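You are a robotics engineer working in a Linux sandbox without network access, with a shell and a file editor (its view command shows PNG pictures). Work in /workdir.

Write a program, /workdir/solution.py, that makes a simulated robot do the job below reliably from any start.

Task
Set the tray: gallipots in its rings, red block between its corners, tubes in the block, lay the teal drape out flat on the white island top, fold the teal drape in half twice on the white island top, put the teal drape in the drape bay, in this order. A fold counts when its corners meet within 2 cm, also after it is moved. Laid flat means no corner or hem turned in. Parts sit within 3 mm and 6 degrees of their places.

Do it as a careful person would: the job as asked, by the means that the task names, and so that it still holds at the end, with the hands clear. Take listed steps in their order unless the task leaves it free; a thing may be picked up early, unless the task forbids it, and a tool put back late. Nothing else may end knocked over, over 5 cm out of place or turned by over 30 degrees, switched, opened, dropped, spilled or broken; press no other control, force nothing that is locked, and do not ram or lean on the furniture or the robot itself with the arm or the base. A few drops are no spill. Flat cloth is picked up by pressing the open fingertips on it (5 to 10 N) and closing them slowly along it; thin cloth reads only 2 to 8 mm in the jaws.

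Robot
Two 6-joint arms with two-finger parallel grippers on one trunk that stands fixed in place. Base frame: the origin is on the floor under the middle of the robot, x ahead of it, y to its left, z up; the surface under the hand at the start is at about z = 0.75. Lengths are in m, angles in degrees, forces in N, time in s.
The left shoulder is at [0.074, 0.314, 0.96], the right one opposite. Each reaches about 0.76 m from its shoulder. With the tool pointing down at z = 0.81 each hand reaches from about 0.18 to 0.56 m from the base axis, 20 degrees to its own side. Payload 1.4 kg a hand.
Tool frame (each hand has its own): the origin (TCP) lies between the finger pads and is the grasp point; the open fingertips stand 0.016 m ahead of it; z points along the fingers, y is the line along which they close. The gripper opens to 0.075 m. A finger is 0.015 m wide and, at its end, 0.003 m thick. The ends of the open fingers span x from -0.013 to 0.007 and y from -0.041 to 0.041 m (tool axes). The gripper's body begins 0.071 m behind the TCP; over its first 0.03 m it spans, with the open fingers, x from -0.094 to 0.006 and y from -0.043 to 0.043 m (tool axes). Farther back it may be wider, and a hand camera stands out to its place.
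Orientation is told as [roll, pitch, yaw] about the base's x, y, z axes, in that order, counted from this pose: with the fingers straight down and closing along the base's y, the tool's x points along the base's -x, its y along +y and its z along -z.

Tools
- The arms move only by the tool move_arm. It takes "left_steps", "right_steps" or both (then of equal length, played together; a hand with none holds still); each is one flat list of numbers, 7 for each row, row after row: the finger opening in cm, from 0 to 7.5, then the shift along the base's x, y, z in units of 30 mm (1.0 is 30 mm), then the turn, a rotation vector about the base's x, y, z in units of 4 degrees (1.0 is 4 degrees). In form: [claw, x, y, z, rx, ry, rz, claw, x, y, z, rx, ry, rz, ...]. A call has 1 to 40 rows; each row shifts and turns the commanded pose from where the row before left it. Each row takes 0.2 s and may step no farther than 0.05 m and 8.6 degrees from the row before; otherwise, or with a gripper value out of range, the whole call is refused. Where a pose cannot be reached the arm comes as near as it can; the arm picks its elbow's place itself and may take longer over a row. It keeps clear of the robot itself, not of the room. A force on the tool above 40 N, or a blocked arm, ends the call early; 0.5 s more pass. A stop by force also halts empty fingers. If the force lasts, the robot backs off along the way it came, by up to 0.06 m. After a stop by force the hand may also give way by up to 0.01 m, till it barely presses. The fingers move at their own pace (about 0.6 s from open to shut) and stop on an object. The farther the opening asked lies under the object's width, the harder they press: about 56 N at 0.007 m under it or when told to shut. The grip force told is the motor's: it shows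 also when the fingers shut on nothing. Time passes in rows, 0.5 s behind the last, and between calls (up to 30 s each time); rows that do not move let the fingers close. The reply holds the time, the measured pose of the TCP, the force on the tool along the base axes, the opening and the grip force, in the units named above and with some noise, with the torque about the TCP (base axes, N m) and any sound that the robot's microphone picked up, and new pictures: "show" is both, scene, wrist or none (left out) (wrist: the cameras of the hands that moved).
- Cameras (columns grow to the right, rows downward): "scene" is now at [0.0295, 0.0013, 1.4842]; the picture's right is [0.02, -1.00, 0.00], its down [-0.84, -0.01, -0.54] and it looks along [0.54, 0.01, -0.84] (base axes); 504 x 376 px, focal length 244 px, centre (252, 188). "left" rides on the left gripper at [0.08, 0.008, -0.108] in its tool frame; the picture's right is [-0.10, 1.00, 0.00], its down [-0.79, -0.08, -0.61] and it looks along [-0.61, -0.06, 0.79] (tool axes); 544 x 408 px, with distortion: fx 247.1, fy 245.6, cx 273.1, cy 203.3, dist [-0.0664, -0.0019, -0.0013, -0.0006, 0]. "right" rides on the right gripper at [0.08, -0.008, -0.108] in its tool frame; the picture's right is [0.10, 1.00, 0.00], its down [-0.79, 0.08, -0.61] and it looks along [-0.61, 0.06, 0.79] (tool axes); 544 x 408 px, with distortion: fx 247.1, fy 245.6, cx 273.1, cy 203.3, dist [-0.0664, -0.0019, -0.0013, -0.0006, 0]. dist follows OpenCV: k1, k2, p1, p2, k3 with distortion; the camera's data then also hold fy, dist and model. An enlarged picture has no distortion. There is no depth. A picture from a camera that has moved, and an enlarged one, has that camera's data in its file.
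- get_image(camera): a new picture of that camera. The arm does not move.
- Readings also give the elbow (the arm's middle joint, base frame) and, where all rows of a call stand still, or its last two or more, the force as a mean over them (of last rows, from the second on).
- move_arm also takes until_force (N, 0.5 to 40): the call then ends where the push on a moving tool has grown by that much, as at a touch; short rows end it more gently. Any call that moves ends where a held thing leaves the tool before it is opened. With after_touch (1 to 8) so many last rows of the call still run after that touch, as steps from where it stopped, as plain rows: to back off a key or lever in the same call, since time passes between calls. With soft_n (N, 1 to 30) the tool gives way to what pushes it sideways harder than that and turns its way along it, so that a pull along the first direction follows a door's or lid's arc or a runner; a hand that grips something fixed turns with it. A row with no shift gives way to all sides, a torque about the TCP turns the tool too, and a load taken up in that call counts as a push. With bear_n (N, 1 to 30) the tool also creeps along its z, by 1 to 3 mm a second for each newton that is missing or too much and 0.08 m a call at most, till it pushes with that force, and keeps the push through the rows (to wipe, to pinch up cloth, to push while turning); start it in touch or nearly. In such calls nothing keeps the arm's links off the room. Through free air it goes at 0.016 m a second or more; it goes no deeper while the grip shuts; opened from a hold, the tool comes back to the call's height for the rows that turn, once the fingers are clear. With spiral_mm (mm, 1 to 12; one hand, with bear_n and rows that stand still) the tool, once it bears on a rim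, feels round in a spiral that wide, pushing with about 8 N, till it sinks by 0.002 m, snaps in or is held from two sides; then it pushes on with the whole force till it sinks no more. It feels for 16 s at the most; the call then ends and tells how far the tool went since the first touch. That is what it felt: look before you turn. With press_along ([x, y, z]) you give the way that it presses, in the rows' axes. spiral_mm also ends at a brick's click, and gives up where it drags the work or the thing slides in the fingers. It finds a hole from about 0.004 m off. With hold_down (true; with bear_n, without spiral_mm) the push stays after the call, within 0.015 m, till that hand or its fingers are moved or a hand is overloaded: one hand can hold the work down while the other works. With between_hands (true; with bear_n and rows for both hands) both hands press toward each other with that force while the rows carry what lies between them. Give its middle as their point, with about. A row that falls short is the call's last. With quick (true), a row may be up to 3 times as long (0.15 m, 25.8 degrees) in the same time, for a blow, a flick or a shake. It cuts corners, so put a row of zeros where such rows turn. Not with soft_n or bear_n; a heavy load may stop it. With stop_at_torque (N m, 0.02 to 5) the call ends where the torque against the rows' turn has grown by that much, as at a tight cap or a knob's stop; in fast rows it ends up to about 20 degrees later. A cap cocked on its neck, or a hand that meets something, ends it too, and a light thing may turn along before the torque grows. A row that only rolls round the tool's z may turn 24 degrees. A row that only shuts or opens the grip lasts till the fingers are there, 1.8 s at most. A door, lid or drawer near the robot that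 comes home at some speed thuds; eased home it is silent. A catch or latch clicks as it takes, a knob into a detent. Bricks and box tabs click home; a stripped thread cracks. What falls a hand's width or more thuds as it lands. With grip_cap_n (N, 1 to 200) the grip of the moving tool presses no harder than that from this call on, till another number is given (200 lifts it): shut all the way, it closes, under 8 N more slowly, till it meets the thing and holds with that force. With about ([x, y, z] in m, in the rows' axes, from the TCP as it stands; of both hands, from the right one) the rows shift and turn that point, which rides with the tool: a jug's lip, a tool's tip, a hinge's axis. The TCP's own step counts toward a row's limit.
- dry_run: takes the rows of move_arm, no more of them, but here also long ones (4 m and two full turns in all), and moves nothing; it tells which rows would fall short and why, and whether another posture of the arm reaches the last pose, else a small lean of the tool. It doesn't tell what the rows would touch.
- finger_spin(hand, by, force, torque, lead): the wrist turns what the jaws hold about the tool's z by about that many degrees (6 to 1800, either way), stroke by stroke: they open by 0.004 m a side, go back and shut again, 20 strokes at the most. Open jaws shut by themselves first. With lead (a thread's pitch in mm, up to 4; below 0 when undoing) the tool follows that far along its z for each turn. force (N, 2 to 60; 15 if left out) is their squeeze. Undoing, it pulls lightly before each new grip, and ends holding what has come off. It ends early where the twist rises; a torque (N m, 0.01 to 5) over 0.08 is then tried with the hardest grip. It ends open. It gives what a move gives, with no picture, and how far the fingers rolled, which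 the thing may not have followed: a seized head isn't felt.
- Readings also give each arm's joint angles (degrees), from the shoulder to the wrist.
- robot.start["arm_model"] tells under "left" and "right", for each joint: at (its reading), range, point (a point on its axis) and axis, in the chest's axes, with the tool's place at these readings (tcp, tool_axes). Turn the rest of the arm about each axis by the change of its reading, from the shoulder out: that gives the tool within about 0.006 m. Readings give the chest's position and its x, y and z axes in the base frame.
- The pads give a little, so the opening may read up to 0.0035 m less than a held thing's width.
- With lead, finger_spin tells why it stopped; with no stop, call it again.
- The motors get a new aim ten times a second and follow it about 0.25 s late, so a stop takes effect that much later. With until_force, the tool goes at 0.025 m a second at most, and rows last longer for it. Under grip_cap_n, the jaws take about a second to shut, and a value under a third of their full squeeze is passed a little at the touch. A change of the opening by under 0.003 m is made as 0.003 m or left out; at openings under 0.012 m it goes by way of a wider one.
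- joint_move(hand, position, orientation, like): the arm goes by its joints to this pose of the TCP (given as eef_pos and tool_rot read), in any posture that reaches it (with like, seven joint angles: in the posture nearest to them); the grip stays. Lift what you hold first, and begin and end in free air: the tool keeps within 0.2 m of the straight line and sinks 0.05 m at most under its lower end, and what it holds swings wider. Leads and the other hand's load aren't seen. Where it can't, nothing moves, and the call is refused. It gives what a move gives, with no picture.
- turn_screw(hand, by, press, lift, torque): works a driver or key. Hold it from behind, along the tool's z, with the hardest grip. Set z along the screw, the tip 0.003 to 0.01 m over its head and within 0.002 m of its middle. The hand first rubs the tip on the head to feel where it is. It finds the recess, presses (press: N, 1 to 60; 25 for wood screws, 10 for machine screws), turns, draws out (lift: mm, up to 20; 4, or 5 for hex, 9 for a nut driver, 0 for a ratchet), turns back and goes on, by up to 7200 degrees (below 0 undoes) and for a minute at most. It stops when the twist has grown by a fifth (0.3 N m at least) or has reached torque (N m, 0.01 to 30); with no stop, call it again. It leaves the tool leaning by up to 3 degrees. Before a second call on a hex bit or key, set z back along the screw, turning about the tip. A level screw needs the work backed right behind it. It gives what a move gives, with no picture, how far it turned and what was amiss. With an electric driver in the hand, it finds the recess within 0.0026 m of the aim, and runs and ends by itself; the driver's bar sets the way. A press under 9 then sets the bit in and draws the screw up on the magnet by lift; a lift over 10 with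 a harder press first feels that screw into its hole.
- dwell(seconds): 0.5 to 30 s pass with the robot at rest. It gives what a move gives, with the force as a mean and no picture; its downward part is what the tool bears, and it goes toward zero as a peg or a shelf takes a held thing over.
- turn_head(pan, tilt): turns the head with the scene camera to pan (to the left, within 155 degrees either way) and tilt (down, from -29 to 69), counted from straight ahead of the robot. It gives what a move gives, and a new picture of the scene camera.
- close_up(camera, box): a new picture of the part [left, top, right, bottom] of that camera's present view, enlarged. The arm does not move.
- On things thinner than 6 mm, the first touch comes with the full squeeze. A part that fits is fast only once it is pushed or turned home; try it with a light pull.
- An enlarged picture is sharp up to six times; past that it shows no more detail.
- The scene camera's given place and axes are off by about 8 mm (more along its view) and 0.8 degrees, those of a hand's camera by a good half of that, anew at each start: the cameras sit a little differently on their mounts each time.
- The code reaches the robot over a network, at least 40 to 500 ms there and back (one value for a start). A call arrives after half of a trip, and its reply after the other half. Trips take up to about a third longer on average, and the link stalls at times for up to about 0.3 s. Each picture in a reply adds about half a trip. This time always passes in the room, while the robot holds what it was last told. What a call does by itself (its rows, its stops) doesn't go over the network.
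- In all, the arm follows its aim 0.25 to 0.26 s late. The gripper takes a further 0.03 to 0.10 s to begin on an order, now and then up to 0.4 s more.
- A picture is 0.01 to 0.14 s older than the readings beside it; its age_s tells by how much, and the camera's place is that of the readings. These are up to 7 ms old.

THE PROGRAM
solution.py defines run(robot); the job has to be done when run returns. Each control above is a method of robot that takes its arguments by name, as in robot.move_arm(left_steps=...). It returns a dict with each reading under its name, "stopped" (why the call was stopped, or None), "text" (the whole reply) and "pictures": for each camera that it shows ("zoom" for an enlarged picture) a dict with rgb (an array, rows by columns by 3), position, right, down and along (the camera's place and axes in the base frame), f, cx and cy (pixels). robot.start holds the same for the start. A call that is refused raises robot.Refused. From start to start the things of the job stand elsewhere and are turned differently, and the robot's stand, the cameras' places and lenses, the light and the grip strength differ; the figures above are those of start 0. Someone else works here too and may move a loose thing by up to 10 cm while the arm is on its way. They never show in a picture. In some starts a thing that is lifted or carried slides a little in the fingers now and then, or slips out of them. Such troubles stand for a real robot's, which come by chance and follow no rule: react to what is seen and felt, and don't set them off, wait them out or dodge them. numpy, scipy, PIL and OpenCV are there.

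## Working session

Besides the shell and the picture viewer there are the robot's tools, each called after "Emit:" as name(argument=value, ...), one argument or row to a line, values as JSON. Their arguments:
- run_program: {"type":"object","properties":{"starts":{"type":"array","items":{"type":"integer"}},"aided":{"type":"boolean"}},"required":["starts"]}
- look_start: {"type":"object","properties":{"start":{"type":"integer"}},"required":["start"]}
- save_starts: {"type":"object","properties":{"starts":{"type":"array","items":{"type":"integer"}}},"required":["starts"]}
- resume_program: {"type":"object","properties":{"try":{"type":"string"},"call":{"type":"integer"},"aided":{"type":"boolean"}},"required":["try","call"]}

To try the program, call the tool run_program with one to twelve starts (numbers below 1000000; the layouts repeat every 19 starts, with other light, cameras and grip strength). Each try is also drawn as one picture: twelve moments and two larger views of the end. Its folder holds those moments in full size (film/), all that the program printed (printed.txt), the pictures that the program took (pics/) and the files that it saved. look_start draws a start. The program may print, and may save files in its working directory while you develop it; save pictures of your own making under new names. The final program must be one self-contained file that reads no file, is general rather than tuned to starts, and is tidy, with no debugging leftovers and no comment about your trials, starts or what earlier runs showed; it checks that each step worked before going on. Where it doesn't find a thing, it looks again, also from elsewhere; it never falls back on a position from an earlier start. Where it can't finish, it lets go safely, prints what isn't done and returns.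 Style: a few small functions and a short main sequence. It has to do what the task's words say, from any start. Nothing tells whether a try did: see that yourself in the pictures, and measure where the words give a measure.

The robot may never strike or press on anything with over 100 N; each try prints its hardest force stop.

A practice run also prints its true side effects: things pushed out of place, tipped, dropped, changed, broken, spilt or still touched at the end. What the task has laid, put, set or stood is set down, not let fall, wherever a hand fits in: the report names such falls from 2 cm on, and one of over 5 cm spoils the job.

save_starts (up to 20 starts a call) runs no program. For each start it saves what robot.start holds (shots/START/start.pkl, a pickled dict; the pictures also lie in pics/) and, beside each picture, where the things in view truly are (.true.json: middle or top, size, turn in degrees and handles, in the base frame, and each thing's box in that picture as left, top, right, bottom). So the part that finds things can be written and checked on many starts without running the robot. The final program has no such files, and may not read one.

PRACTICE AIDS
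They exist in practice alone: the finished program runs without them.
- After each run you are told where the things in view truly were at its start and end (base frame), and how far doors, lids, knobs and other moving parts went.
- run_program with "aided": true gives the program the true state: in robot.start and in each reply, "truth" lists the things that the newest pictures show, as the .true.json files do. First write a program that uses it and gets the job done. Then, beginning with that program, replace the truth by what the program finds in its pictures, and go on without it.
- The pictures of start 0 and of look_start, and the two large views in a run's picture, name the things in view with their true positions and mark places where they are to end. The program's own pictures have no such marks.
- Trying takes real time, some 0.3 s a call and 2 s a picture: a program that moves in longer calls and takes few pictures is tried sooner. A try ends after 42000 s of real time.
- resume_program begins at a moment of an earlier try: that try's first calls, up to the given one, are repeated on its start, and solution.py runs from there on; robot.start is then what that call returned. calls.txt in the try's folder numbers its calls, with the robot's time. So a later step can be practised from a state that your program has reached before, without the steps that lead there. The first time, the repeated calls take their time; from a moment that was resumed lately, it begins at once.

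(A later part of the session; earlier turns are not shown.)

View /workdir/tmp/m.png

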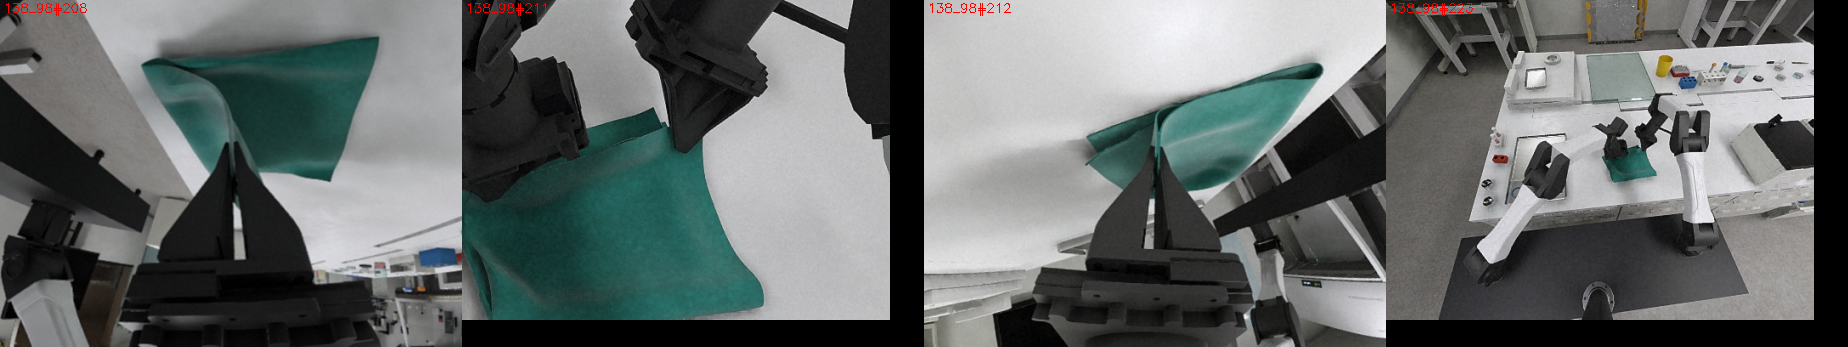

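```bash
cd /workdir && cat dev/p5_drape.py
```

```text
# ---------------------------------------------------------------- holding the drape by a hem

FINGER_END = 0.016
EMPTY = 0.0008                 # shut jaws that read less hold no cloth
TWO_LAYERS = (0.00205, 0.0036)  # what they read on two flat layers
BITE, BESIDE = 0.0365, 0.008   # a hem is taken with one finger so far inside it and one so far beside it
LEANS, ROLLS = np.arange(-36, 73, 6), np.arange(-42, 91, 6)
LOW_TILTS = [(lean, roll) for lean in range(0, 49, 6) for roll in (54, 48, 42)]


class Hold:
    """A hand's place on a hem, so far along it from a corner; `inward` points across the hem into the cloth."""

    def __init__(self, arm, corner, along, reach, inward, yaw=-90, lean=0):
        self.arm, self.corner, self.along, self.reach, self.inward = arm, corner, along, reach, inward
        self.yaw, self.lean, self.roll = yaw, lean, 0

    @property
    def tip(self):
        return placed(self.arm.pose, [0, 0, FINGER_END])

    def pose(self, tip, lean, roll):
        """The tool's pose, leaning along the hem and rolled inwards about it, with the fingertips there."""
        upright = hand_pose(tip, heading(self.inward) + self.yaw, lean)
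        axes = turn(np.cross(self.inward, UP) * np.radians(roll)) @ upright[:3, :3]
        return frame(tip - axes @ [0, 0, FINGER_END], axes)

    def place(self, corner):
        """Where the fingertips belong when the corner lies there."""
        return level(corner + (self.along + self.inward) * self.reach, TOP)

    def sight(self, view, doubt):
        """Finds the corner, and the hand's place on the hem, in a picture; tells whether both show."""
        points = teal_outline(view)
        corner = sight_corner(points, self.corner, self.along, self.inward, doubt) if self.reach else self.corner
        hem = None if corner is None else sight_hem(points, corner + self.along * self.reach, self.inward)
        if hem is not None:
            self.corner, self.hem = corner, level(hem, TOP)
        return hem is not None

    def ease(self, tips, roll, other, rolls=ROLLS, force=0):
        """The lean and roll nearest to the wanted ones that reach these places at ease beside the other arm."""
        best = (np.inf, None)
        for cost, *tilt in sorted((1.5 * abs(a - self.lean) + abs(b - roll), a, b) for a in LEANS for b in rolls):
            if cost >= best[0]:
                break
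            for tip in tips:
                cost += self.arm.strain(self.pose(tip, *tilt), other, force) / len(tips) if cost < best[0] else 0
            best = min(best, (cost, tilt), key=lambda option: option[0])
        if best[1] is None:
            raise Failed(f"the drape is out of the {self.arm.side} arm's reach")
        return best[1]


def look_at_hem(rig, hold, tilt):
    """Brings the hand over its place on the hem, and returns a picture that shows the corner."""
    arm = hold.arm
    for back, doubt in ((0.07, 0.04), (0.15, 0.12), (0.07, 0.04), (0.11, 0.04), (0.15, 0.04)):
        tip = level(hold.corner + hold.along * hold.reach + hold.inward * 0.01, TOP)
        away = unit(UP * 0.4 - hold.pose(tip, *hold.ease([tip], tilt, NO_BALLS))[:3, 2])
        over = tip + away * back
        rig.travel({arm: hold.pose(over, *hold.ease([tip + UP * 0.01, over], tilt, rig.hull_beside(arm)))})
        view = rig.look(arm)
        if hold.sight(view, doubt) and doubt < 0.05:
            return view
    raise Slipped("the drape's hem was not where it had been seen")


def scoop(rig, hold):
    """Presses one fingertip on the cloth, and sweeps the hem up against it with the other."""
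    arm, force = hold.arm, 10
    for bite in BITE + np.array([0, 0.003, 0.006, 0.009]):
        arm.opening = opening = bite + BESIDE
        widths = np.r_[np.arange(opening, 0.0115, -0.005), 0]
        tilts = np.degrees(0.0006 / np.maximum(widths, 0.02))
        view, aim = look_at_hem(rig, hold, tilts[0]), bite + 0.0015
        for excess in np.arange(0.002, 0.009, 0.001):
            tip = hold.hem + hold.inward * (aim - opening / 2)
            lean, _ = hold.ease([tip, tip + hold.inward * opening / 2], tilts[0], rig.hull_beside(arm), tilts[:1], force)
            lower = rig.press(arm, hold.pose(tip, lean, tilts[0]), force)
            view.refresh()
            hold.sight(view, 0.04)
            off = (hold.tip - hold.hem) @ hold.inward + opening / 2 - bite
            log('NOTE press', arm.side, round(lower, 4), 'lean', lean, 'off', round(off, 4), 'J3', round(np.degrees(arm.angles[2])))
            if abs(lower) < 0.004 and -0.0015 < off < excess:
                break
            aim -= np.clip(off / 2, -0.002, 0.002) * (abs(lower) < 0.004)
        inner = level(hold.tip + hold.inward * opening / 2, TOP)
        poses = [hold.pose(inner - hold.inward * max(width, 0.003) / 2, lean, tilt) for width, tilt in zip(widths, tilts)]
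        if rig.play({arm: arm.aims(poses[1:], -force * UP)}, {arm: widths[1:]}):
            rig.grip([arm], 0)
        poses = [shifted(pose, UP * 0.012) for pose in poses]
        rig.move({arm: poses[-1:]}, speed=0.05, learn=False)
        hold.taken = (inner - hold.hem) @ hold.inward
        log('NOTE scoop', arm.side, arm.width, 'taken', round(hold.taken, 4), 'reach', round((inner - hold.corner) @ hold.along, 4))
        if arm.width > EMPTY:
            hold.reach, hold.start, hold.lean = (inner - hold.corner) @ hold.along, inner, lean
            return
        rig.play({arm: arm.aims(poses[::-1], np.zeros(3))}, {arm: widths[::-1]})
        rig.move({arm: [shifted(poses[0], UP * 0.04)]})
    raise Failed("the drape's hem could not be picked up")


def gather(rig, hold, slant):
    """Sets a fingertip on the table on either side of a corner, and shuts them on all its layers."""
    arm, force = hold.arm, 9
    for hold.reach in hold.reach + np.array([0, 0.003, 0.006]):
        arm.opening, hold.lean = min(OPEN, 3 * hold.reach + 0.028), 6
        view, hold.lean = look_at_hem(rig, hold, 0), slant
        for _ in range(4):
            lean, _ = hold.ease([hold.place(hold.corner)], 0, rig.hull_beside(arm), [0], force)
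            lower = rig.press(arm, hold.pose(hold.place(hold.corner), lean, 0), force)
            view.refresh()
            hold.sight(view, 0.04)
            if max(abs(lower), apart(hold.tip, hold.place(hold.corner))) < 0.004:
                break
        pose, hold.start = hold.pose(level(hold.tip, TOP), lean, 0), level(hold.tip, TOP)
        widths = np.r_[np.arange(arm.opening - 0.008, 0.0115, -0.008), 0]
        if rig.play({arm: arm.aims([pose] * len(widths), -force * UP)}, {arm: widths}):
            rig.grip([arm], 0)
        log('NOTE key gather', arm.side[0], arm.width, 'lean', lean, ((hold.tip - hold.corner) @ np.c_[hold.inward, hold.along] * 1000).round())
        taken = (hold.tip - hold.corner) @ (hold.inward + hold.along) / 2
        rig.move({arm: [shifted(pose, UP * 0.012)]}, speed=0.05, learn=False)
        if arm.width > EMPTY:
            hold.reach, hold.taken, hold.lean = taken, taken, lean
            return
        rig.grip([arm], OPEN)
        rig.move({arm: [shifted(pose, UP * 0.05)]})
    raise Failed("the drape's corner could not be picked up")


def lower_finger(hold, tilt, along, inward, up, opening=OPEN):
    """The pose of the rolled hand that has its lower fingertip so far along, inwards and up from the corner."""
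    across = hold.inward * np.cos(np.radians(tilt[1])) + UP * np.sin(np.radians(tilt[1]))
    tip = level(hold.corner, TOP + up) + hold.along * along + hold.inward * inward
    return hold.pose(tip + across * (opening / 2 + 0.003), *tilt)


def easiest_tilt(rig, hold, steps):
    """The least strain with which the lower finger takes these steps, and the lean and roll for it."""
    other = rig.hull_beside(hold.arm) - [0, 0, 0, 0.008]
    return min((max(hold.arm.strain(lower_finger(hold, tilt, *step), other) for step in steps)
                + 0.1 * abs(tilt[0] - 24) - tilt[1], tilt) for tilt in LOW_TILTS)


def face_corner(rig, hold, last_step):
    """Sets the lower finger on the top in front of the corner, and finds the corner from there."""
    arm, points, beside = hold.arm, survey_drape(rig), (0.01, -0.028)
    arm.opening, hold.corner = OPEN, points[(points @ (hold.along + hold.inward)).argmin()]
    _, tilt = easiest_tilt(rig, hold, [(*beside, 0), last_step])
    log('PEEK', _N[0]); log('NOTE trace', arm.side[0], tilt, mm(hold.corner[:2]))
    rig.travel({arm: lower_finger(hold, tilt, *beside, 0.05)})
    rig.feel_top(arm, lower_finger(hold, tilt, *beside, 0), 4)
    seen = sight_corner(teal_outline(rig.look(arm)), hold.corner, hold.along, hold.inward, 0.05)
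    hold.corner = hold.corner if seen is None else seen


def slip_under(rig, hold, holder, depth, space):
    """Slides the lower finger aslant under the hem beside the hand that holds it up; tells whether cloth covers it now."""
    arm, (far, aside) = hold.arm, (holder.tip - hold.corner) @ np.c_[hold.along, hold.inward]
    ways = []
    for along in far - space - np.array([0, 0.006, 0.015, 0.025, 0.035]):
        hem = (aside - holder.taken) * along / far
        steps = np.array([(0, -0.042, 0.022), (0, -0.016, 0.018), (0, -0.011, 0.002), (-0.055, depth - 0.012, 0)]) + (along, hem, 0)
        strain, tilt = easiest_tilt(rig, hold, steps)
        ways.append((strain - 2000 * along, tilt, steps, level(hold.corner + hold.along * along + hold.inward * hem, TOP + 0.008)))
    _, tilt, steps, guess = min(ways, key=lambda way: way[0])
    hold.lean, hold.roll = tilt
    log('NOTE trace in', mm([far, aside, far - steps[0][0]]), tilt)
    if rig.move({arm: [shifted(arm.pose, UP * 0.015), lower_finger(hold, tilt, *steps[0])]}, 0.08):
        return False
    hem = sight_hem(teal_outline(rig.look(arm), guess[2]), guess, hold.inward, 0.04)
    log('PEEKB', _N[0]); log('NOTE key hem', None if hem is None else mm((hem - guess) @ hold.inward))
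    poses = [shifted(lower_finger(hold, tilt, *step), 0 if hem is None else hem - guess) for step in steps]
    if rig.move({arm: poses[1:3]}, 0.06):
        return False
    log(TRUTH and log('PEEKS', rig.look(holder.arm).n) or None); log(TRUTH and log('PEEKD', rig.look(arm).n) or None)
    if rig.move({arm: poses[2:]}, 0.05, -0.6 * UP):
        return False
    view = rig.look(arm)
    log('PEEKE', _N[0])
    finger = [[(0, np.copysign(y, -arm.pose[2, 1]), 0.008) for y in np.linspace(0.035, 0.045, 11)]]
    return view.sample(teal_mask(view).astype(np.float32), placed(arm.pose, finger)).min() > 0.5


def raised(hold, height):
    """Where a hand holds its corner up so that the hem runs taut to the other corner."""
    return hold.start + (hold.inward + hold.along / 3) * height ** 2 / 0.2 + UP * height


def run_to_corner(rig, hold, steps):
    """Runs the lower finger along under the hem, and shuts the jaws on the corner; tells whether they hold two layers."""
    arm, (_, tilt) = hold.arm, easiest_tilt(rig, hold, [steps[0], steps[-1]])
    halfway = lower_finger(hold, np.mean([tilt, (hold.lean, hold.roll)], 0), 0.06, steps[0][1] + 0.006, 0.001)
    poses, (hold.lean, hold.roll) = [lower_finger(hold, tilt, *step) for step in steps], tilt
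    if rig.move({arm: [halfway, poses[0]]}, speed=0.05, push=-1.5 * UP):
        return False
    log(TRUTH and log('PEEKC', rig.look(arm).n) or None)
    if rig.play({arm: arm.aims(poses, np.zeros(3))}, {arm: [step[3] for step in steps]}):
        rig.grip([arm], 0)
    log('NOTE key traced', arm.side[0], arm.width); peek(rig, arm); pairs(rig, 't')
    return TWO_LAYERS[0] < arm.width < TWO_LAYERS[1]


def take_corner(rig, hold, holder, lift, space):
    """Takes a corner by its faces, while the other hand holds the hem up so high and so far from where the finger enters."""
    for height, depth in ((lift, 0.028), (lift + 0.004, 0.032)):
        steps = [(0.02, depth, 0.007 * (1 - width / OPEN), width) for width in (*np.arange(OPEN, 0.012, -0.01), 0)]
        carry(rig, {holder: [raised(holder, height)]}, speed=0.08)
        face_corner(rig, hold, steps[-1])
        if slip_under(rig, hold, holder, depth, space) and run_to_corner(rig, hold, steps):
            hold.reach, hold.taken, hold.start = 0.023, 0.014, level(hold.tip, TOP)
            return
        log('NOTE key missed')
        hold.arm.opening = max(hold.arm.opening, 0.02)
        carry(rig, {hold: hold.tip + np.array([[0, 0.005], [0.045, 0.01], [0.045, 0.07]]) @ [-hold.inward, UP]}, speed=0.06)
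        rest(rig, [hold.arm])
    raise Slipped("the drape's corner could not be taken between the fingers")


def carry(rig, ways, tilts=None, speed=0.12, push=(0, 0, 0)):
    """Takes the fingertips of each hold through its points, all in step; tilts holds yaw, lean and roll for each."""
    last, paths = {hold: hold.tip for hold in ways}, {hold.arm: [] for hold in ways}
    hulls = {arm: arm.hull(arm.angles + arm.offsets) for arm in rig.arms}
    for index, ends in enumerate(zip(*ways.values())):
        count = int(max(np.linalg.norm(end - last[hold]) for hold, end in zip(ways, ends)) / (0.6 * speed)) + 1
        for hold, tilt in zip(ways, np.broadcast_to(tilts[index], (2, 3)) if tilts else []):
            hold.yaw, hold.lean, hold.roll = tilt
        for tips in np.linspace(list(last.values()), ends, count + 1)[1:]:
            for hold, tip in zip(ways, tips):
                arm, other = hold.arm, hulls[rig.other(hold.arm)]
                pose = hold.pose(tip, *hold.ease([tip], hold.roll, other))
                paths[arm].append(pose)
                hulls[arm] = arm.hull(arm.solve(pose)[0] + arm.offsets)
        last = dict(zip(ways, ends))
    if rig.move(paths, speed=speed, push=push) or any(hold.arm.opening == 0 and hold.arm.width < EMPTY for hold in ways):
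        raise Slipped("the drape slipped out of the fingers")


def settle_tips(rig, ends):
    for _ in range(2):
        off = {hold: [end] for hold, end in ends.items() if np.linalg.norm(end - hold.tip) > 0.0015}
        if off:
            carry(rig, off)


def let_go(rig, ends, opening=0.06, stroke=()):
    """Opens the fingers at these places just over the top, so that the hem unrolls, and withdraws by way of a stroke."""
    settle_tips(rig, ends)
    log(note_release(rig, ends))
    arms = [hold.arm for hold in ends]
    rig.grip(arms, opening, round(opening / 0.02))
    way = np.array([*stroke, (0.03, 0.09)] if stroke else [(0, 0.06), (0, 0.11)])
    carry(rig, {hold: level(hold.tip, TOP) + way @ [hold.inward, UP] for hold in ends}, speed=0.06 if stroke else 0.12)
    rest(rig, arms)


def rest(rig, arms):
    for arm in arms[::-1]:
        rig.travel({arm: rest_pose(arm)})


# ---------------------------------------------------------------- sliding the drape under the fingertips

def touch_cloth(rig, arm, point, force, opening=0.012, yaw=None, lean=0, roll=0):
    """Presses the fingertips on the cloth, rolled away from the shoulder by so much, and returns the hand's place."""
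    tip, bearing = level(point, CLOTH), arm.bearing(point)
< truncated lines 271-314 >
...ss = unit(left - right)
    inward = np.cross(across, UP)
    holds = [Hold(rig.left, left, -across, 0.015, inward), Hold(rig.right, right, across, 0.015, inward)]
    for hold in holds:
        scoop(rig, hold)
    high = DRAPE[0] - holds[0].taken + V('clear', 0.045)
    carry(rig, {hold: [hold.start + inward * 0.1 + UP * 0.17, hold.start + inward * 0.12 + UP * high] for hold in holds},
          [(-90, 0, 20), (-90, 0, 60)])
    rim = placed(tray, TRAY_RIM).min(0)
    corner = level([max(0.262, rim[0] - 0.017), rim[1] - 0.037], TOP)
    span, run = DRAPE[1] + 0.006 - holds[0].reach - holds[1].reach, 0.625 - corner[0]
    for hold in holds:
        hold.inward, hold.lean = toward(0), 0
    ends = {hold: corner + [hold.taken, -holds[0].reach - aside, 0] for hold, aside in zip(holds, (0, span))}
    carry(rig, {hold: [end + [run - 0.135, 0, high]] for hold, end in ends.items()}, [(-90, 0, 75)])
    rig.call("dwell", seconds=1.5)
    log(hang(rig))
    path = np.array([[run, 0, high], [run, 0, high - V('drop', 0.026)], [run, 0, high - 0.07], [run - 0.025, 0, run - 0.025],
                     [0.2, 0, 0.225], [0.04, 0, 0.07]])
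    carry(rig, {hold: end + path for hold, end in ends.items()}, [(-90, 0, roll) for roll in (75, 75, 75, 70, 45, 36)], speed=0.23)
    ends = {hold: end + [0.006, 0, 0.028] for hold, end in ends.items()}
    carry(rig, {hold: [end] for hold, end in ends.items()}, speed=0.08)
    let_go(rig, ends)


def draw_out(rig, other, end, beside, length):
    """Draws the corner at the end of a side outwards if a ridge keeps that side short of its length."""
    way, short = unit(end - other), length - np.linalg.norm(end - other)
    if short > 0.012:
        log('NOTE key draw', mm(short))
        slide_cloth(rig, rig.right, end - way * 0.06 + unit(beside - end) * 0.045, way * min(short - 0.004, 0.05))
        rest(rig, [rig.right])


def lay_flat(rig, tray):
    for _ in range(4):
        spread(rig, tray)
        points = survey_drape(rig)
        log('PEEK', _N[0]); corners(); log('NOTE key blunt', np.array(blunt_corners(points)).astype(int))
        if has_size(points, DRAPE, 0.015) and not any(blunt_corners(points)):
            return
    raise Failed("the drape would not lie flat")


def far_corner(view, hold, guess, doubts):
    """The corner that lies across the cloth from this hold, as near to the guess as it shows; or None."""
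    points = teal_outline(view)
    sightings = [sight_corner(points, guess, hold.along, -hold.inward, doubt) for doubt in doubts]
    return next((corner for corner in sightings if corner is not None), None)


def near_holds(rig, reach, yaw=-90):
    left, right, far_right, far_left = four_corners(survey_drape(rig))
    way = unit(far_left + far_right - left - right)
    across = np.cross(way, UP)
    return [Hold(*place, reach, way, yaw) for place in zip(rig.arms, (left, right), (across, -across))]


def overhang(rig, hold):
    """How far the held corner stands out beside the fingers, told by the way its side flares out towards them."""
    points = teal_outline(rig.zoom(hold.tip + np.outer([-0.06, 0.06], [1, 1, 0])), hold.tip[2])
    ahead, out = ((points - hold.tip) @ np.c_[hold.inward, -hold.along]).T
    side = (np.abs(ahead - 0.004) < 0.021) & (np.abs(out - 0.025) < 0.025)
    if side.sum() < 20:
        return hold.reach
    flare = np.polyfit(ahead[side], out[side], 1)[0] * np.ptp(ahead[side])
    log('NOTE key flare', mm(flare)); log('PEEKF', _N[0])
    return np.clip(0.017 + 1.25 * flare, 0.014, 0.038)


class Fold:
    """Two held corners on their way to the free ones; the fingers let go so far aside and short of these as leads tell."""

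    def __init__(self, rig, holds, length, leads):
        self.rig, self.holds, self.leads, self.way = rig, holds, leads, holds[0].inward
        self.length, self.taken = length, np.mean([hold.taken for hold in holds])
        self.half = length / 2 - 0.018 - self.taken
        self.free, self.views = {}, {}

    def draw_up(self, far, tilts):
        """Lifts the held corners till the free ones are drawn to this distance from the robot."""
        near = np.mean([hold.corner[0] for hold in self.holds])
        ahead, high = 0.25 - near - self.taken, self.length + 0.325 - self.taken - far
        rise = np.array([[0, 0.06], [ahead, self.half], [ahead, high], [ahead + 0.03, self.half]]) @ [self.way, UP]
        carry(self.rig, {hold: hold.start + hold.along * 0.003 + rise for hold in self.holds}, tilts)
        self.free = {hold: hold.corner + self.way * (far - near) for hold in self.holds}
        self.look()

    def sight(self, hold, view, doubts=(0.06, 0.1)):
        """Looks for the corner on which this hold is to land; one that has not been seen yet is taken to move with it."""
        corner = far_corner(view, hold, self.free[hold], doubts)
        log(note_free(hold, corner, self.free))
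        if corner is not None:
            self.views[hold], shift = view, corner - self.free[hold]
            for other in set(self.holds) - set(self.views) | {hold}:
                self.free[other] = self.free[other] + shift

    def ends(self, height):
        return {hold: level(self.free[hold], TOP + height) + hold.along * (hold.reach + aside) - self.way * (hold.taken + short)
                for hold, (aside, short) in zip(self.holds, self.leads)}

    def close_in(self, stages, tilts=None):
        """Takes the hands through places so far short of their ends and so high."""
        carry(self.rig, {hold: end + np.array(stages) @ [-self.way, UP] for hold, end in self.ends(0).items()}, tilts, 0.09)

    def look(self):
        for hold in self.holds[::-1]:
            self.sight(hold, self.rig.look(hold.arm))
        log(peek_held(self))

    def lay_over(self, *stages):
        for stage in stages:
            self.close_in([self.half * np.array(stage)])
            self.look()

    def feel(self):
        """Touches the lower half with each hand, to learn how high the hands really are."""
        for hold in self.holds:
            pose = hold.arm.pose
            self.rig.feel_top(hold.arm, shifted(pose, UP * (TOP + 0.006 - hold.tip[2])), 4)
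            self.rig.move({hold.arm: [pose]}, speed=0.05, learn=False)

    def home_in(self, height):
        """Takes both hands on by what the right one sees of the loose corners, and returns where they end."""
        right = self.holds[1]
        self.close_in([(0.022, 0.035), (0.004, height)])
        log(peek_held(self))
        for _ in range(3):
            self.sight(right, self.rig.look(right.arm), [0.04])
            shift = self.ends(height)[right] - right.tip
            ends = {hold: level(hold.tip + shift, TOP + height) for hold in self.holds}
            log('NOTE key home', mm(shift))
            if np.linalg.norm(shift[:2]) < 0.003:
                break
            settle_tips(self.rig, ends)
        return ends


def check_size(rig, sides, play, fault):
    if not has_size(survey_drape(rig), sides, play):
        raise Failed(fault)


def flip_hem(rig, spot, way, clear):
    """Pins the cloth with one fingertip, and opens the other one along it to push a turned hem over."""
    arm, force, widths = rig.left if spot[1] > -0.08 else rig.right, 7, np.linspace(0.015, OPEN, 13)
    hold, tilts = Hold(arm, spot, np.cross(way, UP), 0, way), np.degrees(clear / widths)
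    lean, _ = hold.ease([spot, spot + way * 0.06], tilts[-1], rig.hull_beside(arm), tilts[-1:], force)
    poses = [hold.pose(level(spot, CLOTH) + way * width / 2, lean, tilt) for width, tilt in zip(widths, tilts)]
    arm.opening = widths[0]
    rig.travel({arm: shifted(poses[0], UP * 0.04)})
    rig.feel_top(arm, poses[0], force)
    rig.play({arm: arm.aims(poses[1:], -force * UP)}, {arm: widths[1:]})
    log(TRUTH and log('PEEKL', rig.look(arm).n) or None)
    carry(rig, {hold: level(hold.tip, CLOTH) + np.array([[0, 0.007], [0.02, 0.009], [0.02, 0.05]]) @ [way, UP]}, speed=0.05)
    rest(rig, [arm])


def unroll_hem(rig):
    """Turns the hem of the folded drape's upper half out, wherever it has stayed turned back."""
    for share, clear in ((30, 0.0015), (85, 0.0008), (50, 0.0003), (15, 0), (70, -0.0005), (30, -0.001), (None, None)):
        view, points = picture_drape(rig)
        corners = four_corners(points)
        lip, way = turned_hem(view, corners), unit([-1, -1, 1, 1] @ corners)
        if not len(lip):
            return
        log('NOTE key lip', len(lip)); log('PEEK', _N[0]); pairs(None, 'key')
        if share:
            asides, backs = ((lip - corners[3]) @ np.c_[np.cross(way, UP), -way]).T
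            aside = np.percentile(asides, share, method="nearest")
            back = np.percentile(backs[np.abs(asides - aside) < 0.02], 85) + 0.028
            flip_hem(rig, corners[3] + np.cross(way, UP) * np.clip(aside, 0.025, DRAPE[1] - 0.025) - way * back, way, clear)
    raise Failed("the drape's hem stays turned back")


def fold_once(rig, tray):
    holds = near_holds(rig, 0.015)
    for hold in holds[::-1]:
        scoop(rig, hold)
    fold = Fold(rig, holds, DRAPE[0], V('leads1', [(-0.002, 0.013), (0.009, -0.003)]))
    fold.draw_up(max(0.46, tray[0, 3] + 0.145), [(-90, 0, 0)] * 4)
    fold.lay_over((0.5, 0.7), (0.27, 0.5))
    fold.close_in([(0.02, 0.047), (0, 0.027)], [[(-90, 30, roll), (-90, 0, roll)] for roll in (-18, -30)])
    let_go(rig, fold.ends(0.027))
    unroll_hem(rig)
    check_size(rig, DRAPE / [2, 1], 0.025, "the corners of the first fold do not meet")


def left_bound(tray):
    """How far to the left the folded drape may swing, well clear of the tray and within both hands' reach."""
    return placed(tray, TRAY_RIM)[:, 1].min() / 3 - 0.035


def turn_strip(rig, tray):
    """Turns the folded drape to the right by a quarter, sliding it under the fingertips of both hands."""
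    corners = four_corners(survey_drape(rig))
    turned = heading(max([[1, -1, -1, 1], [-1, -1, 1, 1]] @ corners, key=np.linalg.norm)) - 90
    knots = np.add(V('knots', [[0.42, -0.235, -30], [0.445, -0.215, -60], [0.455, -0.165, -94]]), [0, left_bound(tray), 0])
    knots = np.vstack([[*corners.mean(0)[:2], turned], knots[[*(knots[:2, 2] < turned), True]]])
    path = np.vstack([knots[0], *(np.linspace(a, b, 4)[1:] for a, b in zip(knots, knots[1:]))])
    lefts, rights = np.swapaxes([placed(upright(level(place, CLOTH), place[2]), V('spots', [[-0.075, 0.075, 0], [0.01, -0.128, 0]]))
                                 for place in path], 0, 1)
    left = touch_cloth(rig, rig.left, lefts[0], 4, 0.004, V('left_yaw', -18), roll=V('left_roll', 24))
    right = touch_cloth(rig, rig.right, rights[0], 4, 0.004, V('turn_yaw', 75), lean=12)
    tilts = [[(left.yaw + angle * V('follow', 1.25), 0, V('left_roll', 24)), (right.yaw + angle, 12, 0)] for angle in path[1:, 2] - path[0, 2]]
    carry(rig, {left: lefts[1:], right: rights[1:]}, tilts, V('turn_speed', 0.08), -4 * UP)
    lift_fingers(rig, [left, right])
    rest(rig, rig.arms)


def make_room(rig, tray):
    """Slides the turned strip away, so that both hands fit in at its near end."""
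    corners = four_corners(survey_drape(rig))
    shift = [min(0.43, tray[0, 3] + 0.11) - corners[:2, 0].min(), left_bound(tray) - 0.085 - corners[0, 1], 0]
    slide_cloth(rig, rig.right, corners.mean(0) - [0, 0.016, 0], shift)
    rest(rig, [rig.right])
    draw_out(rig, *four_corners(survey_drape(rig))[:3], STRIP[1])
    check_size(rig, STRIP, 0.04, "the first fold came apart as the drape was turned")


def take_end(rig):
    """Takes both corners at the near end of the strip by their faces: each hand holds the end up for the other."""
    holds = left, right = near_holds(rig, 0.012, -45)
    corners, right.yaw = [hold.corner for hold in holds], 90
    gather(rig, left, V('slant', 30))
    carry(rig, {left: [raised(left, height) for height in (0.02, 0.035, 0.046)]}, [(-55, 42, 0), (-72, 48, 0), (-90, 60, -12)], 0.1)
    take_corner(rig, right, left, V('lift', 0.045), V('space', 0.026))
    carry(rig, {left: [raised(left, 0.035), raised(left, 0.012) - left.inward * 0.012],
                right: [raised(right, 0.025), raised(right, 0.04)]},
          [[(-70, 36, 0), (90, 36, 30)], [(-45, 30, 0), (90, 54, 0)]], 0.08)
    let_go(rig, {left: left.tip}, 0.05)
    log(pairs(rig, 'g'))
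    left.yaw = -90
    take_corner(rig, left, right, 0.044, 0.042)
    for hold, corner in zip(holds, corners):
        hold.corner, hold.start = corner, hold.place(corner)
    return holds


def fold_again(rig, tray):
    make_room(rig, tray)
    tilts = [[(-90, 24, roll), (90, 24, roll)] for roll in (24, 0, 0, 0, -24, -36)]
    fold = Fold(rig, take_end(rig), DRAPE[1], V('leads2', [(0.01, 0.026), (0.0, 0.015)]))
    fold.draw_up(0.46, tilts[:4])
    log(None); BOX[0] = fold.free[fold.holds[1]] + [[0.07, 0.25, 0], [-0.19, -0.08, 0]]
    fold.lay_over((0.54, 0.7), (0.33, 0.5))
    fold.close_in([(0.022, 0.035), (0.012, 0.018)], tilts[4:])
    fold.feel()
    fold.holds[1].reach = overhang(rig, fold.holds[1])
    fold.lay_over((0.33, 0.5))
    let_go(rig, fold.home_in(0.018), 0.04, [(0.02, 0.022), (0.035, 0.037)])
    log('PEEKZ', rig.zoom(BOX.pop()).n); BOX.append(None)
    check_size(rig, DRAPE[::-1] / 2, 0.032, "the corners of the second fold do not meet")


def press_crease(rig):
    """Presses the open fingertips on the crease, all along it."""
    points = survey_drape(rig)
    left, right = four_corners(points)[:2]
    along, last = unit(right - left), apart(left, right) - OPEN - 0.016
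    for start in (0, 0.025, 0.05, last):
        spot = left + along * (start + OPEN / 2 + 0.008)
        edge = sight_hem(points, spot, np.cross(UP, along))
        spot = (spot if edge is None else edge) + np.cross(UP, along) * 0.008
        lift_fingers(rig, [touch_cloth(rig, rig.right, spot, 8, opening=OPEN, yaw=heading(along) + 90)])
    rest(rig, [rig.right])


def stow(rig, tray):
    """Slides the packet beside the bay, and draws it over the rim by the corner where its creases meet."""
    press_crease(rig)
    corners = four_corners(survey_drape(rig))
    log(pairs(None, 'key p', FOUR))
    slide_cloth(rig, rig.right, corners.mean(0), level(placed(tray, BAY + [-0.01, -0.2, 0]), CLOTH) - corners[0])
    rest(rig, [rig.right])
    hold = near_holds(rig, V('stow_reach', 0.014), -45)[0]
    log(pairs(None, 'key s', FOUR))
    gather(rig, hold, 42)
    log(pairs(rig, 'key h', FOUR))
    path = placed(tray, BAY + [[0.035, -0.19, 0.04], [0.07, -0.125, 0.05], [0.045, -0.02, 0.04], [0.005, 0.062, 0.03],
                               [-0.072, 0.095, 0.014]])
    carry(rig, {hold: path}, [(yaw, 24, 0) for yaw in (-58, -78, -74, -65, -54)], 0.08)
    log(pairs(rig, 'key c', FOUR))
    let_go(rig, {hold: path[-1]})
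    points = placed(np.linalg.inv(tray), survey_drape(rig)) - BAY
    log('NOTE key bay', mm(points.min(0)[:2]), mm(points.max(0)[:2])); pairs(None, 'key b', FOUR)
    if np.abs(points[:, :2]).max() > BAY_HALF + 0.02:
        raise Failed("the drape does not lie within its bay")
```

```bash
cd /workdir && cat dev/p4_drape_sight.py && cat dev/p6_main.py && cat f.sh b.sh r.sh && cat tmp/ed.py
```

```text
# ---------------------------------------------------------------- seeing the drape

CLOTH = TOP + 0.002                # height of the drape's hems
DRAPE = np.array([0.412, 0.353])    # its length and width
STRIP = np.array([0.362, 0.199])    # the same once it is folded and turned


def teal_mask(view):
    """The drape's pixels, with those that its sheen makes pale."""
    red, green, blue = colours(view)
    hue, strength = (blue < 1.12 * green) & (blue > red), (green - red - 4) / (green + red + 1)
    _, labels = cv2.connectedComponents((hue & (strength > 0.075)).astype(np.uint8))
    sure = np.bincount(labels[hue & (strength > 0.22)], minlength=labels.max() + 1)
    return (sure > np.maximum(20, 0.02 * np.bincount(labels.ravel())))[labels] & (labels > 0)


def teal_outline(view, z=CLOTH):
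    """Points along the drape's outline, where it shows against something light."""
    mask = teal_mask(view)
    if mask.sum() < 100:
        return np.zeros((0, 3))
    pixels = outline(view, mask, view.rgb[..., 0])
    lightest = cv2.dilate(colours(view)[0], np.ones((17, 17)))[tuple(np.round(pixels).astype(int).T[::-1])]
    return view.on_level(pixels[lightest > 1.3 * np.median(view.rgb[..., 0][mask]) + 15], z)


def flat_points(points):
    return np.asarray(points, np.float32)[:, :2].copy()


def picture_drape(rig):
    """An enlarged picture of the drape from the head, and the drape's outline in it."""
    for view in head_views(rig):
        patches = [view.on_level(pixels_of(blob), CLOTH) for blob in blobs(teal_mask(view), 300)]
        patch = next((patch for patch in patches if np.linalg.norm(patch.mean(0)[:2]) < 0.85), None)
        if patch is not None and view.shows(view.project(patch)).all():
            hull = cv2.convexHull(flat_points(patch))
            close = rig.zoom(np.vstack([patch + [0.03, 0.03, 0], patch - [0.03, 0.03, 0]]))
            points = teal_outline(close)
            points = points[[cv2.pointPolygonTest(hull, point, True) > -0.015 for point in flat_points(points)]]
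            if len(points) > 100:
                return close, points
    raise Failed("the drape was not found")


def survey_drape(rig):
    return picture_drape(rig)[1]


def near_hem(points):
    """The left and right ends of the widest side that faces the robot and is about straight."""
    hull = cv2.approxPolyDP(cv2.convexHull(flat_points(points)), 0.005, True)[:, 0]
    hull = np.c_[hull, np.full(len(hull), CLOTH)]
    sides = [(a, b) for a in hull for b in hull
             if a[1] > b[1] and ((a - hull) @ np.cross(unit(a - b), UP)).max() < 0.022]
    return max(sides, key=lambda side: side[0][1] - side[1][1])


def four_corners(points):
    """The corners of an outline: near left, near right, far right and far left."""
    yaw = wrapped(cv2.minAreaRect(flat_points(points))[2], 90)
    return np.array([points[(points @ toward(yaw + angle)).argmax()] for angle in (135, 225, 315, 45)])


def side_lengths(corners):
    return np.linalg.norm(corners - np.roll(corners, -1, axis=0), axis=1)


def sight_corner(points, guess, along, inward, doubt):
    """The corner of an outline, near the guess, from which its sides run these two ways; or None."""
    near = points[np.linalg.norm((points - guess)[:, :2], axis=1) < doubt + 0.015]
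    if not len(near):
        return None
    tip = corner = near[(near @ (along + inward)).argmin()]
    for way, across in ((along, inward), (inward, along)):
        run, aside = (points - tip) @ way, (points - tip) @ across
        aside = aside[(np.abs(run - 0.02) < 0.011) & (np.abs(aside + 0.4 * run) < run)]
        if len(aside) < 3:
            return None
        corner = corner + across * np.median(aside)
    return corner if apart(corner, guess) < doubt else None


def sight_hem(points, guess, inward, doubt=0.03):
    """The point of an outline that lies straight in or out from the guess; or None."""
    depth, aside = (points - guess) @ inward, (points - guess) @ np.cross(UP, inward)
    depth = depth[(np.abs(aside) < 0.025) & (np.abs(depth) < doubt)]
    return guess + inward * np.median(depth) if len(depth) >= 6 else None


def has_size(points, sides, play):
    """Whether an outline is a rectangle with these sides, ahead and across, so that nothing is turned in or out."""
    corners = four_corners(points)
    polygon = flat_points(corners)
    astray = np.percentile([abs(cv2.pointPolygonTest(polygon, point, True)) for point in flat_points(points)], 99)
    log('NOTE size', ((side_lengths(corners) - np.tile(sides[::-1], 2)) * 1000).round(), round(astray * 1000))
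    return max(*np.abs(side_lengths(corners) - np.tile(sides[::-1], 2)), astray) < play


def blunt_corners(points):
    """Tells for each corner whether its tip is turned in."""
    corners = four_corners(points)
    return [np.ptp(points[(points - corner) @ way < 0.006] @ np.cross(UP, way)) > 0.0185
            for corner, way in zip(corners, unit(corners.mean(0) - corners))]


def turned_hem(view, corners):
    """Points where the upper half of the folded drape has an edge well short of the far side."""
    back = unit([1, 1, -1, -1] @ corners)
    grid = np.linspace(corners[3], corners[2], 300)[12:-12] + np.arange(0.025, 0.095, 0.001)[:, None, None] * back
    shade = cv2.blur(np.log(view.sample(colours(view)[1], grid) + 10), (7, 1))
    edges = np.abs(shade[3:] - shade[:-3]) > 0.1
    return grid[3:][edges & (edges.any(0).sum() > 20)]


# ---------------------------------------------------------------- the job

def set_down(rig):
    holding = [arm for arm in rig.arms if arm.opening == 0 and arm.width > EMPTY]
    if holding:
        rig.move({arm: [shifted(arm.pose, UP * min(0, TOP + 0.028 - arm.point[2]))] for arm in holding}, 0.06, until_force=15)
        rig.grip(holding, min(OPEN, holding[0].width + 0.04), 2)


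def clear_hands(rig):
    """Sets down whatever the hands hold, and takes them clear."""
    for step in (lambda: set_down(rig), lambda: withdraw(rig, rig.right), lambda: withdraw(rig, rig.left)):
        try:
            step()
        except (Failed, rig.robot.Refused):
            for arm in rig.arms:
                arm.aim = arm.angles


JOB = [("set the tray", set_tray), ("lay the drape out flat", lay_flat), ("fold the drape in half", fold_once),
       ("turn it for the second fold", turn_strip), ("fold it in half again", fold_again), ("put the drape in its bay", stow)]


def attempt(rig, tray, step):
    """Takes a step, and begins it anew with clear hands if something gets away."""
    for _ in range(2):
        try:
            return step(rig, tray)
        except Slipped:
            log('NOTE key RETRY', sys.exc_info()[1])
            clear_hands(rig)
    return step(rig, tray)


def run(robot):
    rig, to_do = Rig(robot), list(JOB)
    try:
        tray = get_bearings(rig)
        while to_do:
            attempt(rig, tray, to_do[0][1])
            log(stage(rig, tray, to_do[0][1].__name__))
            del to_do[0]
    except (Failed, robot.Refused) as trouble:
        log(failed())
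        clear_hands(rig)
        print(f"Stopped because {trouble}. Not done: {', '.join(name for name, _ in to_do)}.")
#!/bin/bash
# final build: parts without the development hooks
cd /workdir; python3 - <<'PY'
import re,glob
s=''.join(open(f).read() for f in sorted(glob.glob('dev/p[0-9]_*.py')))
s=re.sub(r'^ *log\(.*\n','',s,flags=re.M)
s=re.sub(r"\bV\('\w+', ((?:[^()]|\([^()]*\))*)\)",r'\1',s)
s=re.sub(r'\n{4,}','\n\n\n',s)
open('solution.py','w').write(s)
PY
python3 -m py_compile solution.py && python3 tmp/undef.py solution.py x; wc solution.py
#!/bin/bash
# development build: parts + debug hooks + experiment
cd /workdir; cat dev/p[0-9]_*.py dev/dbg.py "$@" > solution.py; python3 -m py_compile solution.py && python3 tmp/undef.py solution.py && date
#!/bin/bash
# resume build: r.sh 065_2:fold1,065_0:46 files...
cd /workdir; python3 - "$1" <<'PY'
import sys,base64,pickle,re,glob,numpy as np
L=[]
for item in sys.argv[1].split(','):
    r,d=item.split(':'); r=r.replace('_','_start')
    if d.isdigit():
        v=pickle.load(open(f'runs/{r}/view_{int(d):03d}.pkl','rb')); casts={}
        for f in sorted(glob.glob(f'runs/{r}/view_*.pkl')):
            w=pickle.load(open(f,'rb')); casts[w['side'] or 'scene']=w['cast']
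            if len(casts)==3: break
        o=v['state'][0]['obstacles']; x=o[72,:3]-o[0,:3]; x/=np.linalg.norm(x); T=np.eye(4); T[:3,:3]=np.c_[x,np.cross([0,0,1],x),[0,0,1]]; T[:3,3]=o[0,:3]-T[:3,:3]@[-0.057,0.13,0.010]
        st=dict(arms=v['state'],head=v['head'],casts=casts,n=int(d),tray=T)
    else: st=pickle.load(open(f'runs/{r}/{d}.pkl','rb'))
    st['name']=d; st['run']=r
    m=re.search(rf"^{st['n']} ([0-9.]+)",open(f'runs/{r}/calls.txt').read(),re.M); st['time']=float(m.group(1)) if m else 0
    L.append(base64.b64encode(pickle.dumps(st))); print(r,d,'call',st['n'],st['time'])
open('tmp/state.py','w').write(f'STATE={L!r}\n')
PY
shift; ./b.sh tmp/state.py "$@"
import re
def load(n):
    global s,path
    import glob; path=glob.glob(f'/workdir/dev/{n}*.py')[0]; s=open(path).read()
def save(): open(path,'w').write(s)
def rep(a,b):
    global s
    assert s.count(a)==1,(s.count(a),a)
    s=s.replace(a,b); save()
def cut(name,new=''):
    global s
    m=re.search(rf'^def {name}\(.*?(?=^[^\s]|\Z)',s[:],re.S|re.M); s=s[:m.start()]+(new.strip('\n')+'\n\n\n' if new else '')+s[m.end():]; save()
```

```bash
cd /workdir && sed -n 268,318p dev/p5_drape.py; diff tmp/p5_137.py dev/p5_drape.py
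```

```text
    """Presses the fingertips on the cloth, rolled away from the shoulder by so much, and returns the hand's place."""
    tip, bearing = level(point, CLOTH), arm.bearing(point)
    hold = Hold(arm, tip, toward(bearing + 90), 0, toward(bearing), 0 if yaw is None else yaw - bearing, lean)
    pose = hold.pose(tip, *hold.ease([tip, tip + UP * 0.04], roll, rig.hull_beside(arm), [roll], force))
    arm.opening = opening
    rig.travel({arm: shifted(pose, UP * 0.04)})
    rig.feel_top(arm, pose, force)
    return hold


def lift_fingers(rig, holds):
    carry(rig, {hold: hold.tip + np.outer([0.012, 0.045], UP) for hold in holds}, speed=0.08)


def slide_cloth(rig, arm, point, shift):
    """Presses the fingertips on the cloth and slides it along."""
    hold = touch_cloth(rig, arm, point, 5)
    end, way = hold.tip + shift, unit(shift)
    for lead in (0, 1, 1):
        short = (end - hold.tip) @ way
        if short > 0.002:
            carry(rig, {hold: [end + way * short * lead]}, speed=0.04, push=5 * (0.5 * way - UP))
    lift_fingers(rig, [hold])


# ---------------------------------------------------------------- spreading, folding and stowing the drape

def within_reach(rig):
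    """The ends of the drape's near hem, after they have been pushed clear of the robot."""
    for _ in range(3):
        left, right = near_hem(survey_drape(rig))
        across = unit(left - right)
        ends = [(rig.left, left, -across), (rig.right, right, across)]
        close = [(arm, end, along) for arm, end, along in ends if end[0] < 0.258]
        for arm, end, along in close:
            slide_cloth(rig, arm, end + np.cross(across, UP) * 0.05 + along * 0.05, toward(0) * (0.28 - end[0]))
            rest(rig, [arm])
        if not close:
            return left, right
    raise Failed("the drape's hem lies too near the robot")


def spread(rig, tray):
    """Lifts the drape by its near hem till it hangs free, swings it out and lays it down towards the robot."""
    left, right = within_reach(rig)
    across = unit(left - right)
    inward = np.cross(across, UP)
    holds = [Hold(rig.left, left, -across, 0.015, inward), Hold(rig.right, right, across, 0.015, inward)]
    for hold in holds:
        scoop(rig, hold)
    high = DRAPE[0] - holds[0].taken + V('clear', 0.045)
370a371,382
> def overhang(rig, hold):
>     """How far the held corner stands out beside the fingers, told by the way its side flares out towards them."""
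>     points = teal_outline(rig.zoom(hold.tip + np.outer([-0.06, 0.06], [1, 1, 0])), hold.tip[2])
>     ahead, out = ((points - hold.tip) @ np.c_[hold.inward, -hold.along]).T
>     side = (np.abs(ahead - 0.004) < 0.021) & (np.abs(out - 0.025) < 0.025)
>     if side.sum() < 20:
>         return hold.reach
>     flare = np.polyfit(ahead[side], out[side], 1)[0] * np.ptp(ahead[side])
>     log('NOTE key flare', mm(flare)); log('PEEKF', _N[0])
>     return np.clip(0.017 + 1.25 * flare, 0.014, 0.038)
> 
> 
386a399
>         self.look()
404a418,422
>     def look(self):
>         for hold in self.holds[::-1]:
>             self.sight(hold, self.rig.look(hold.arm))
>         log(peek_held(self))
> 
406,410c424,426
<         for stage in (None, *stages):
<             if stage:
<                 self.close_in([self.half * np.array(stage)])
<             for hold in self.holds[::-1]:
<                 self.sight(hold, self.rig.look(hold.arm))
---
>         for stage in stages:
>             self.close_in([self.half * np.array(stage)])
>             self.look()
413c429
<         """Touches the lower half with each hand, and sights the corners again from the height that this tells."""
---
>         """Touches the lower half with each hand, to learn how high the hands really are."""
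418,422d433
<             if hold in self.views:
<                 self.views[hold].refresh()
<                 self.sight(hold, self.views[hold])
<             self.sight(hold, self.rig.look(hold.arm), [0.016])
<             log('PEEKF', _N[0])
427c438,439
<         self.close_in([(0.004, height)])
---
>         self.close_in([(0.022, 0.035), (0.004, height)])
>         log(peek_held(self))
429c441
<             self.sight(right, self.rig.look(right.arm), [0.016])
---
>             self.sight(right, self.rig.look(right.arm), [0.04])
480c492
<     fold = Fold(rig, holds, DRAPE[0], V('leads1', [(0.001, 0.013), (0.006, 0.0)]))
---
>     fold = Fold(rig, holds, DRAPE[0], V('leads1', [(-0.002, 0.013), (0.009, -0.003)]))
548a561,562
>     fold.holds[1].reach = overhang(rig, fold.holds[1])
>     fold.lay_over((0.33, 0.5))
```

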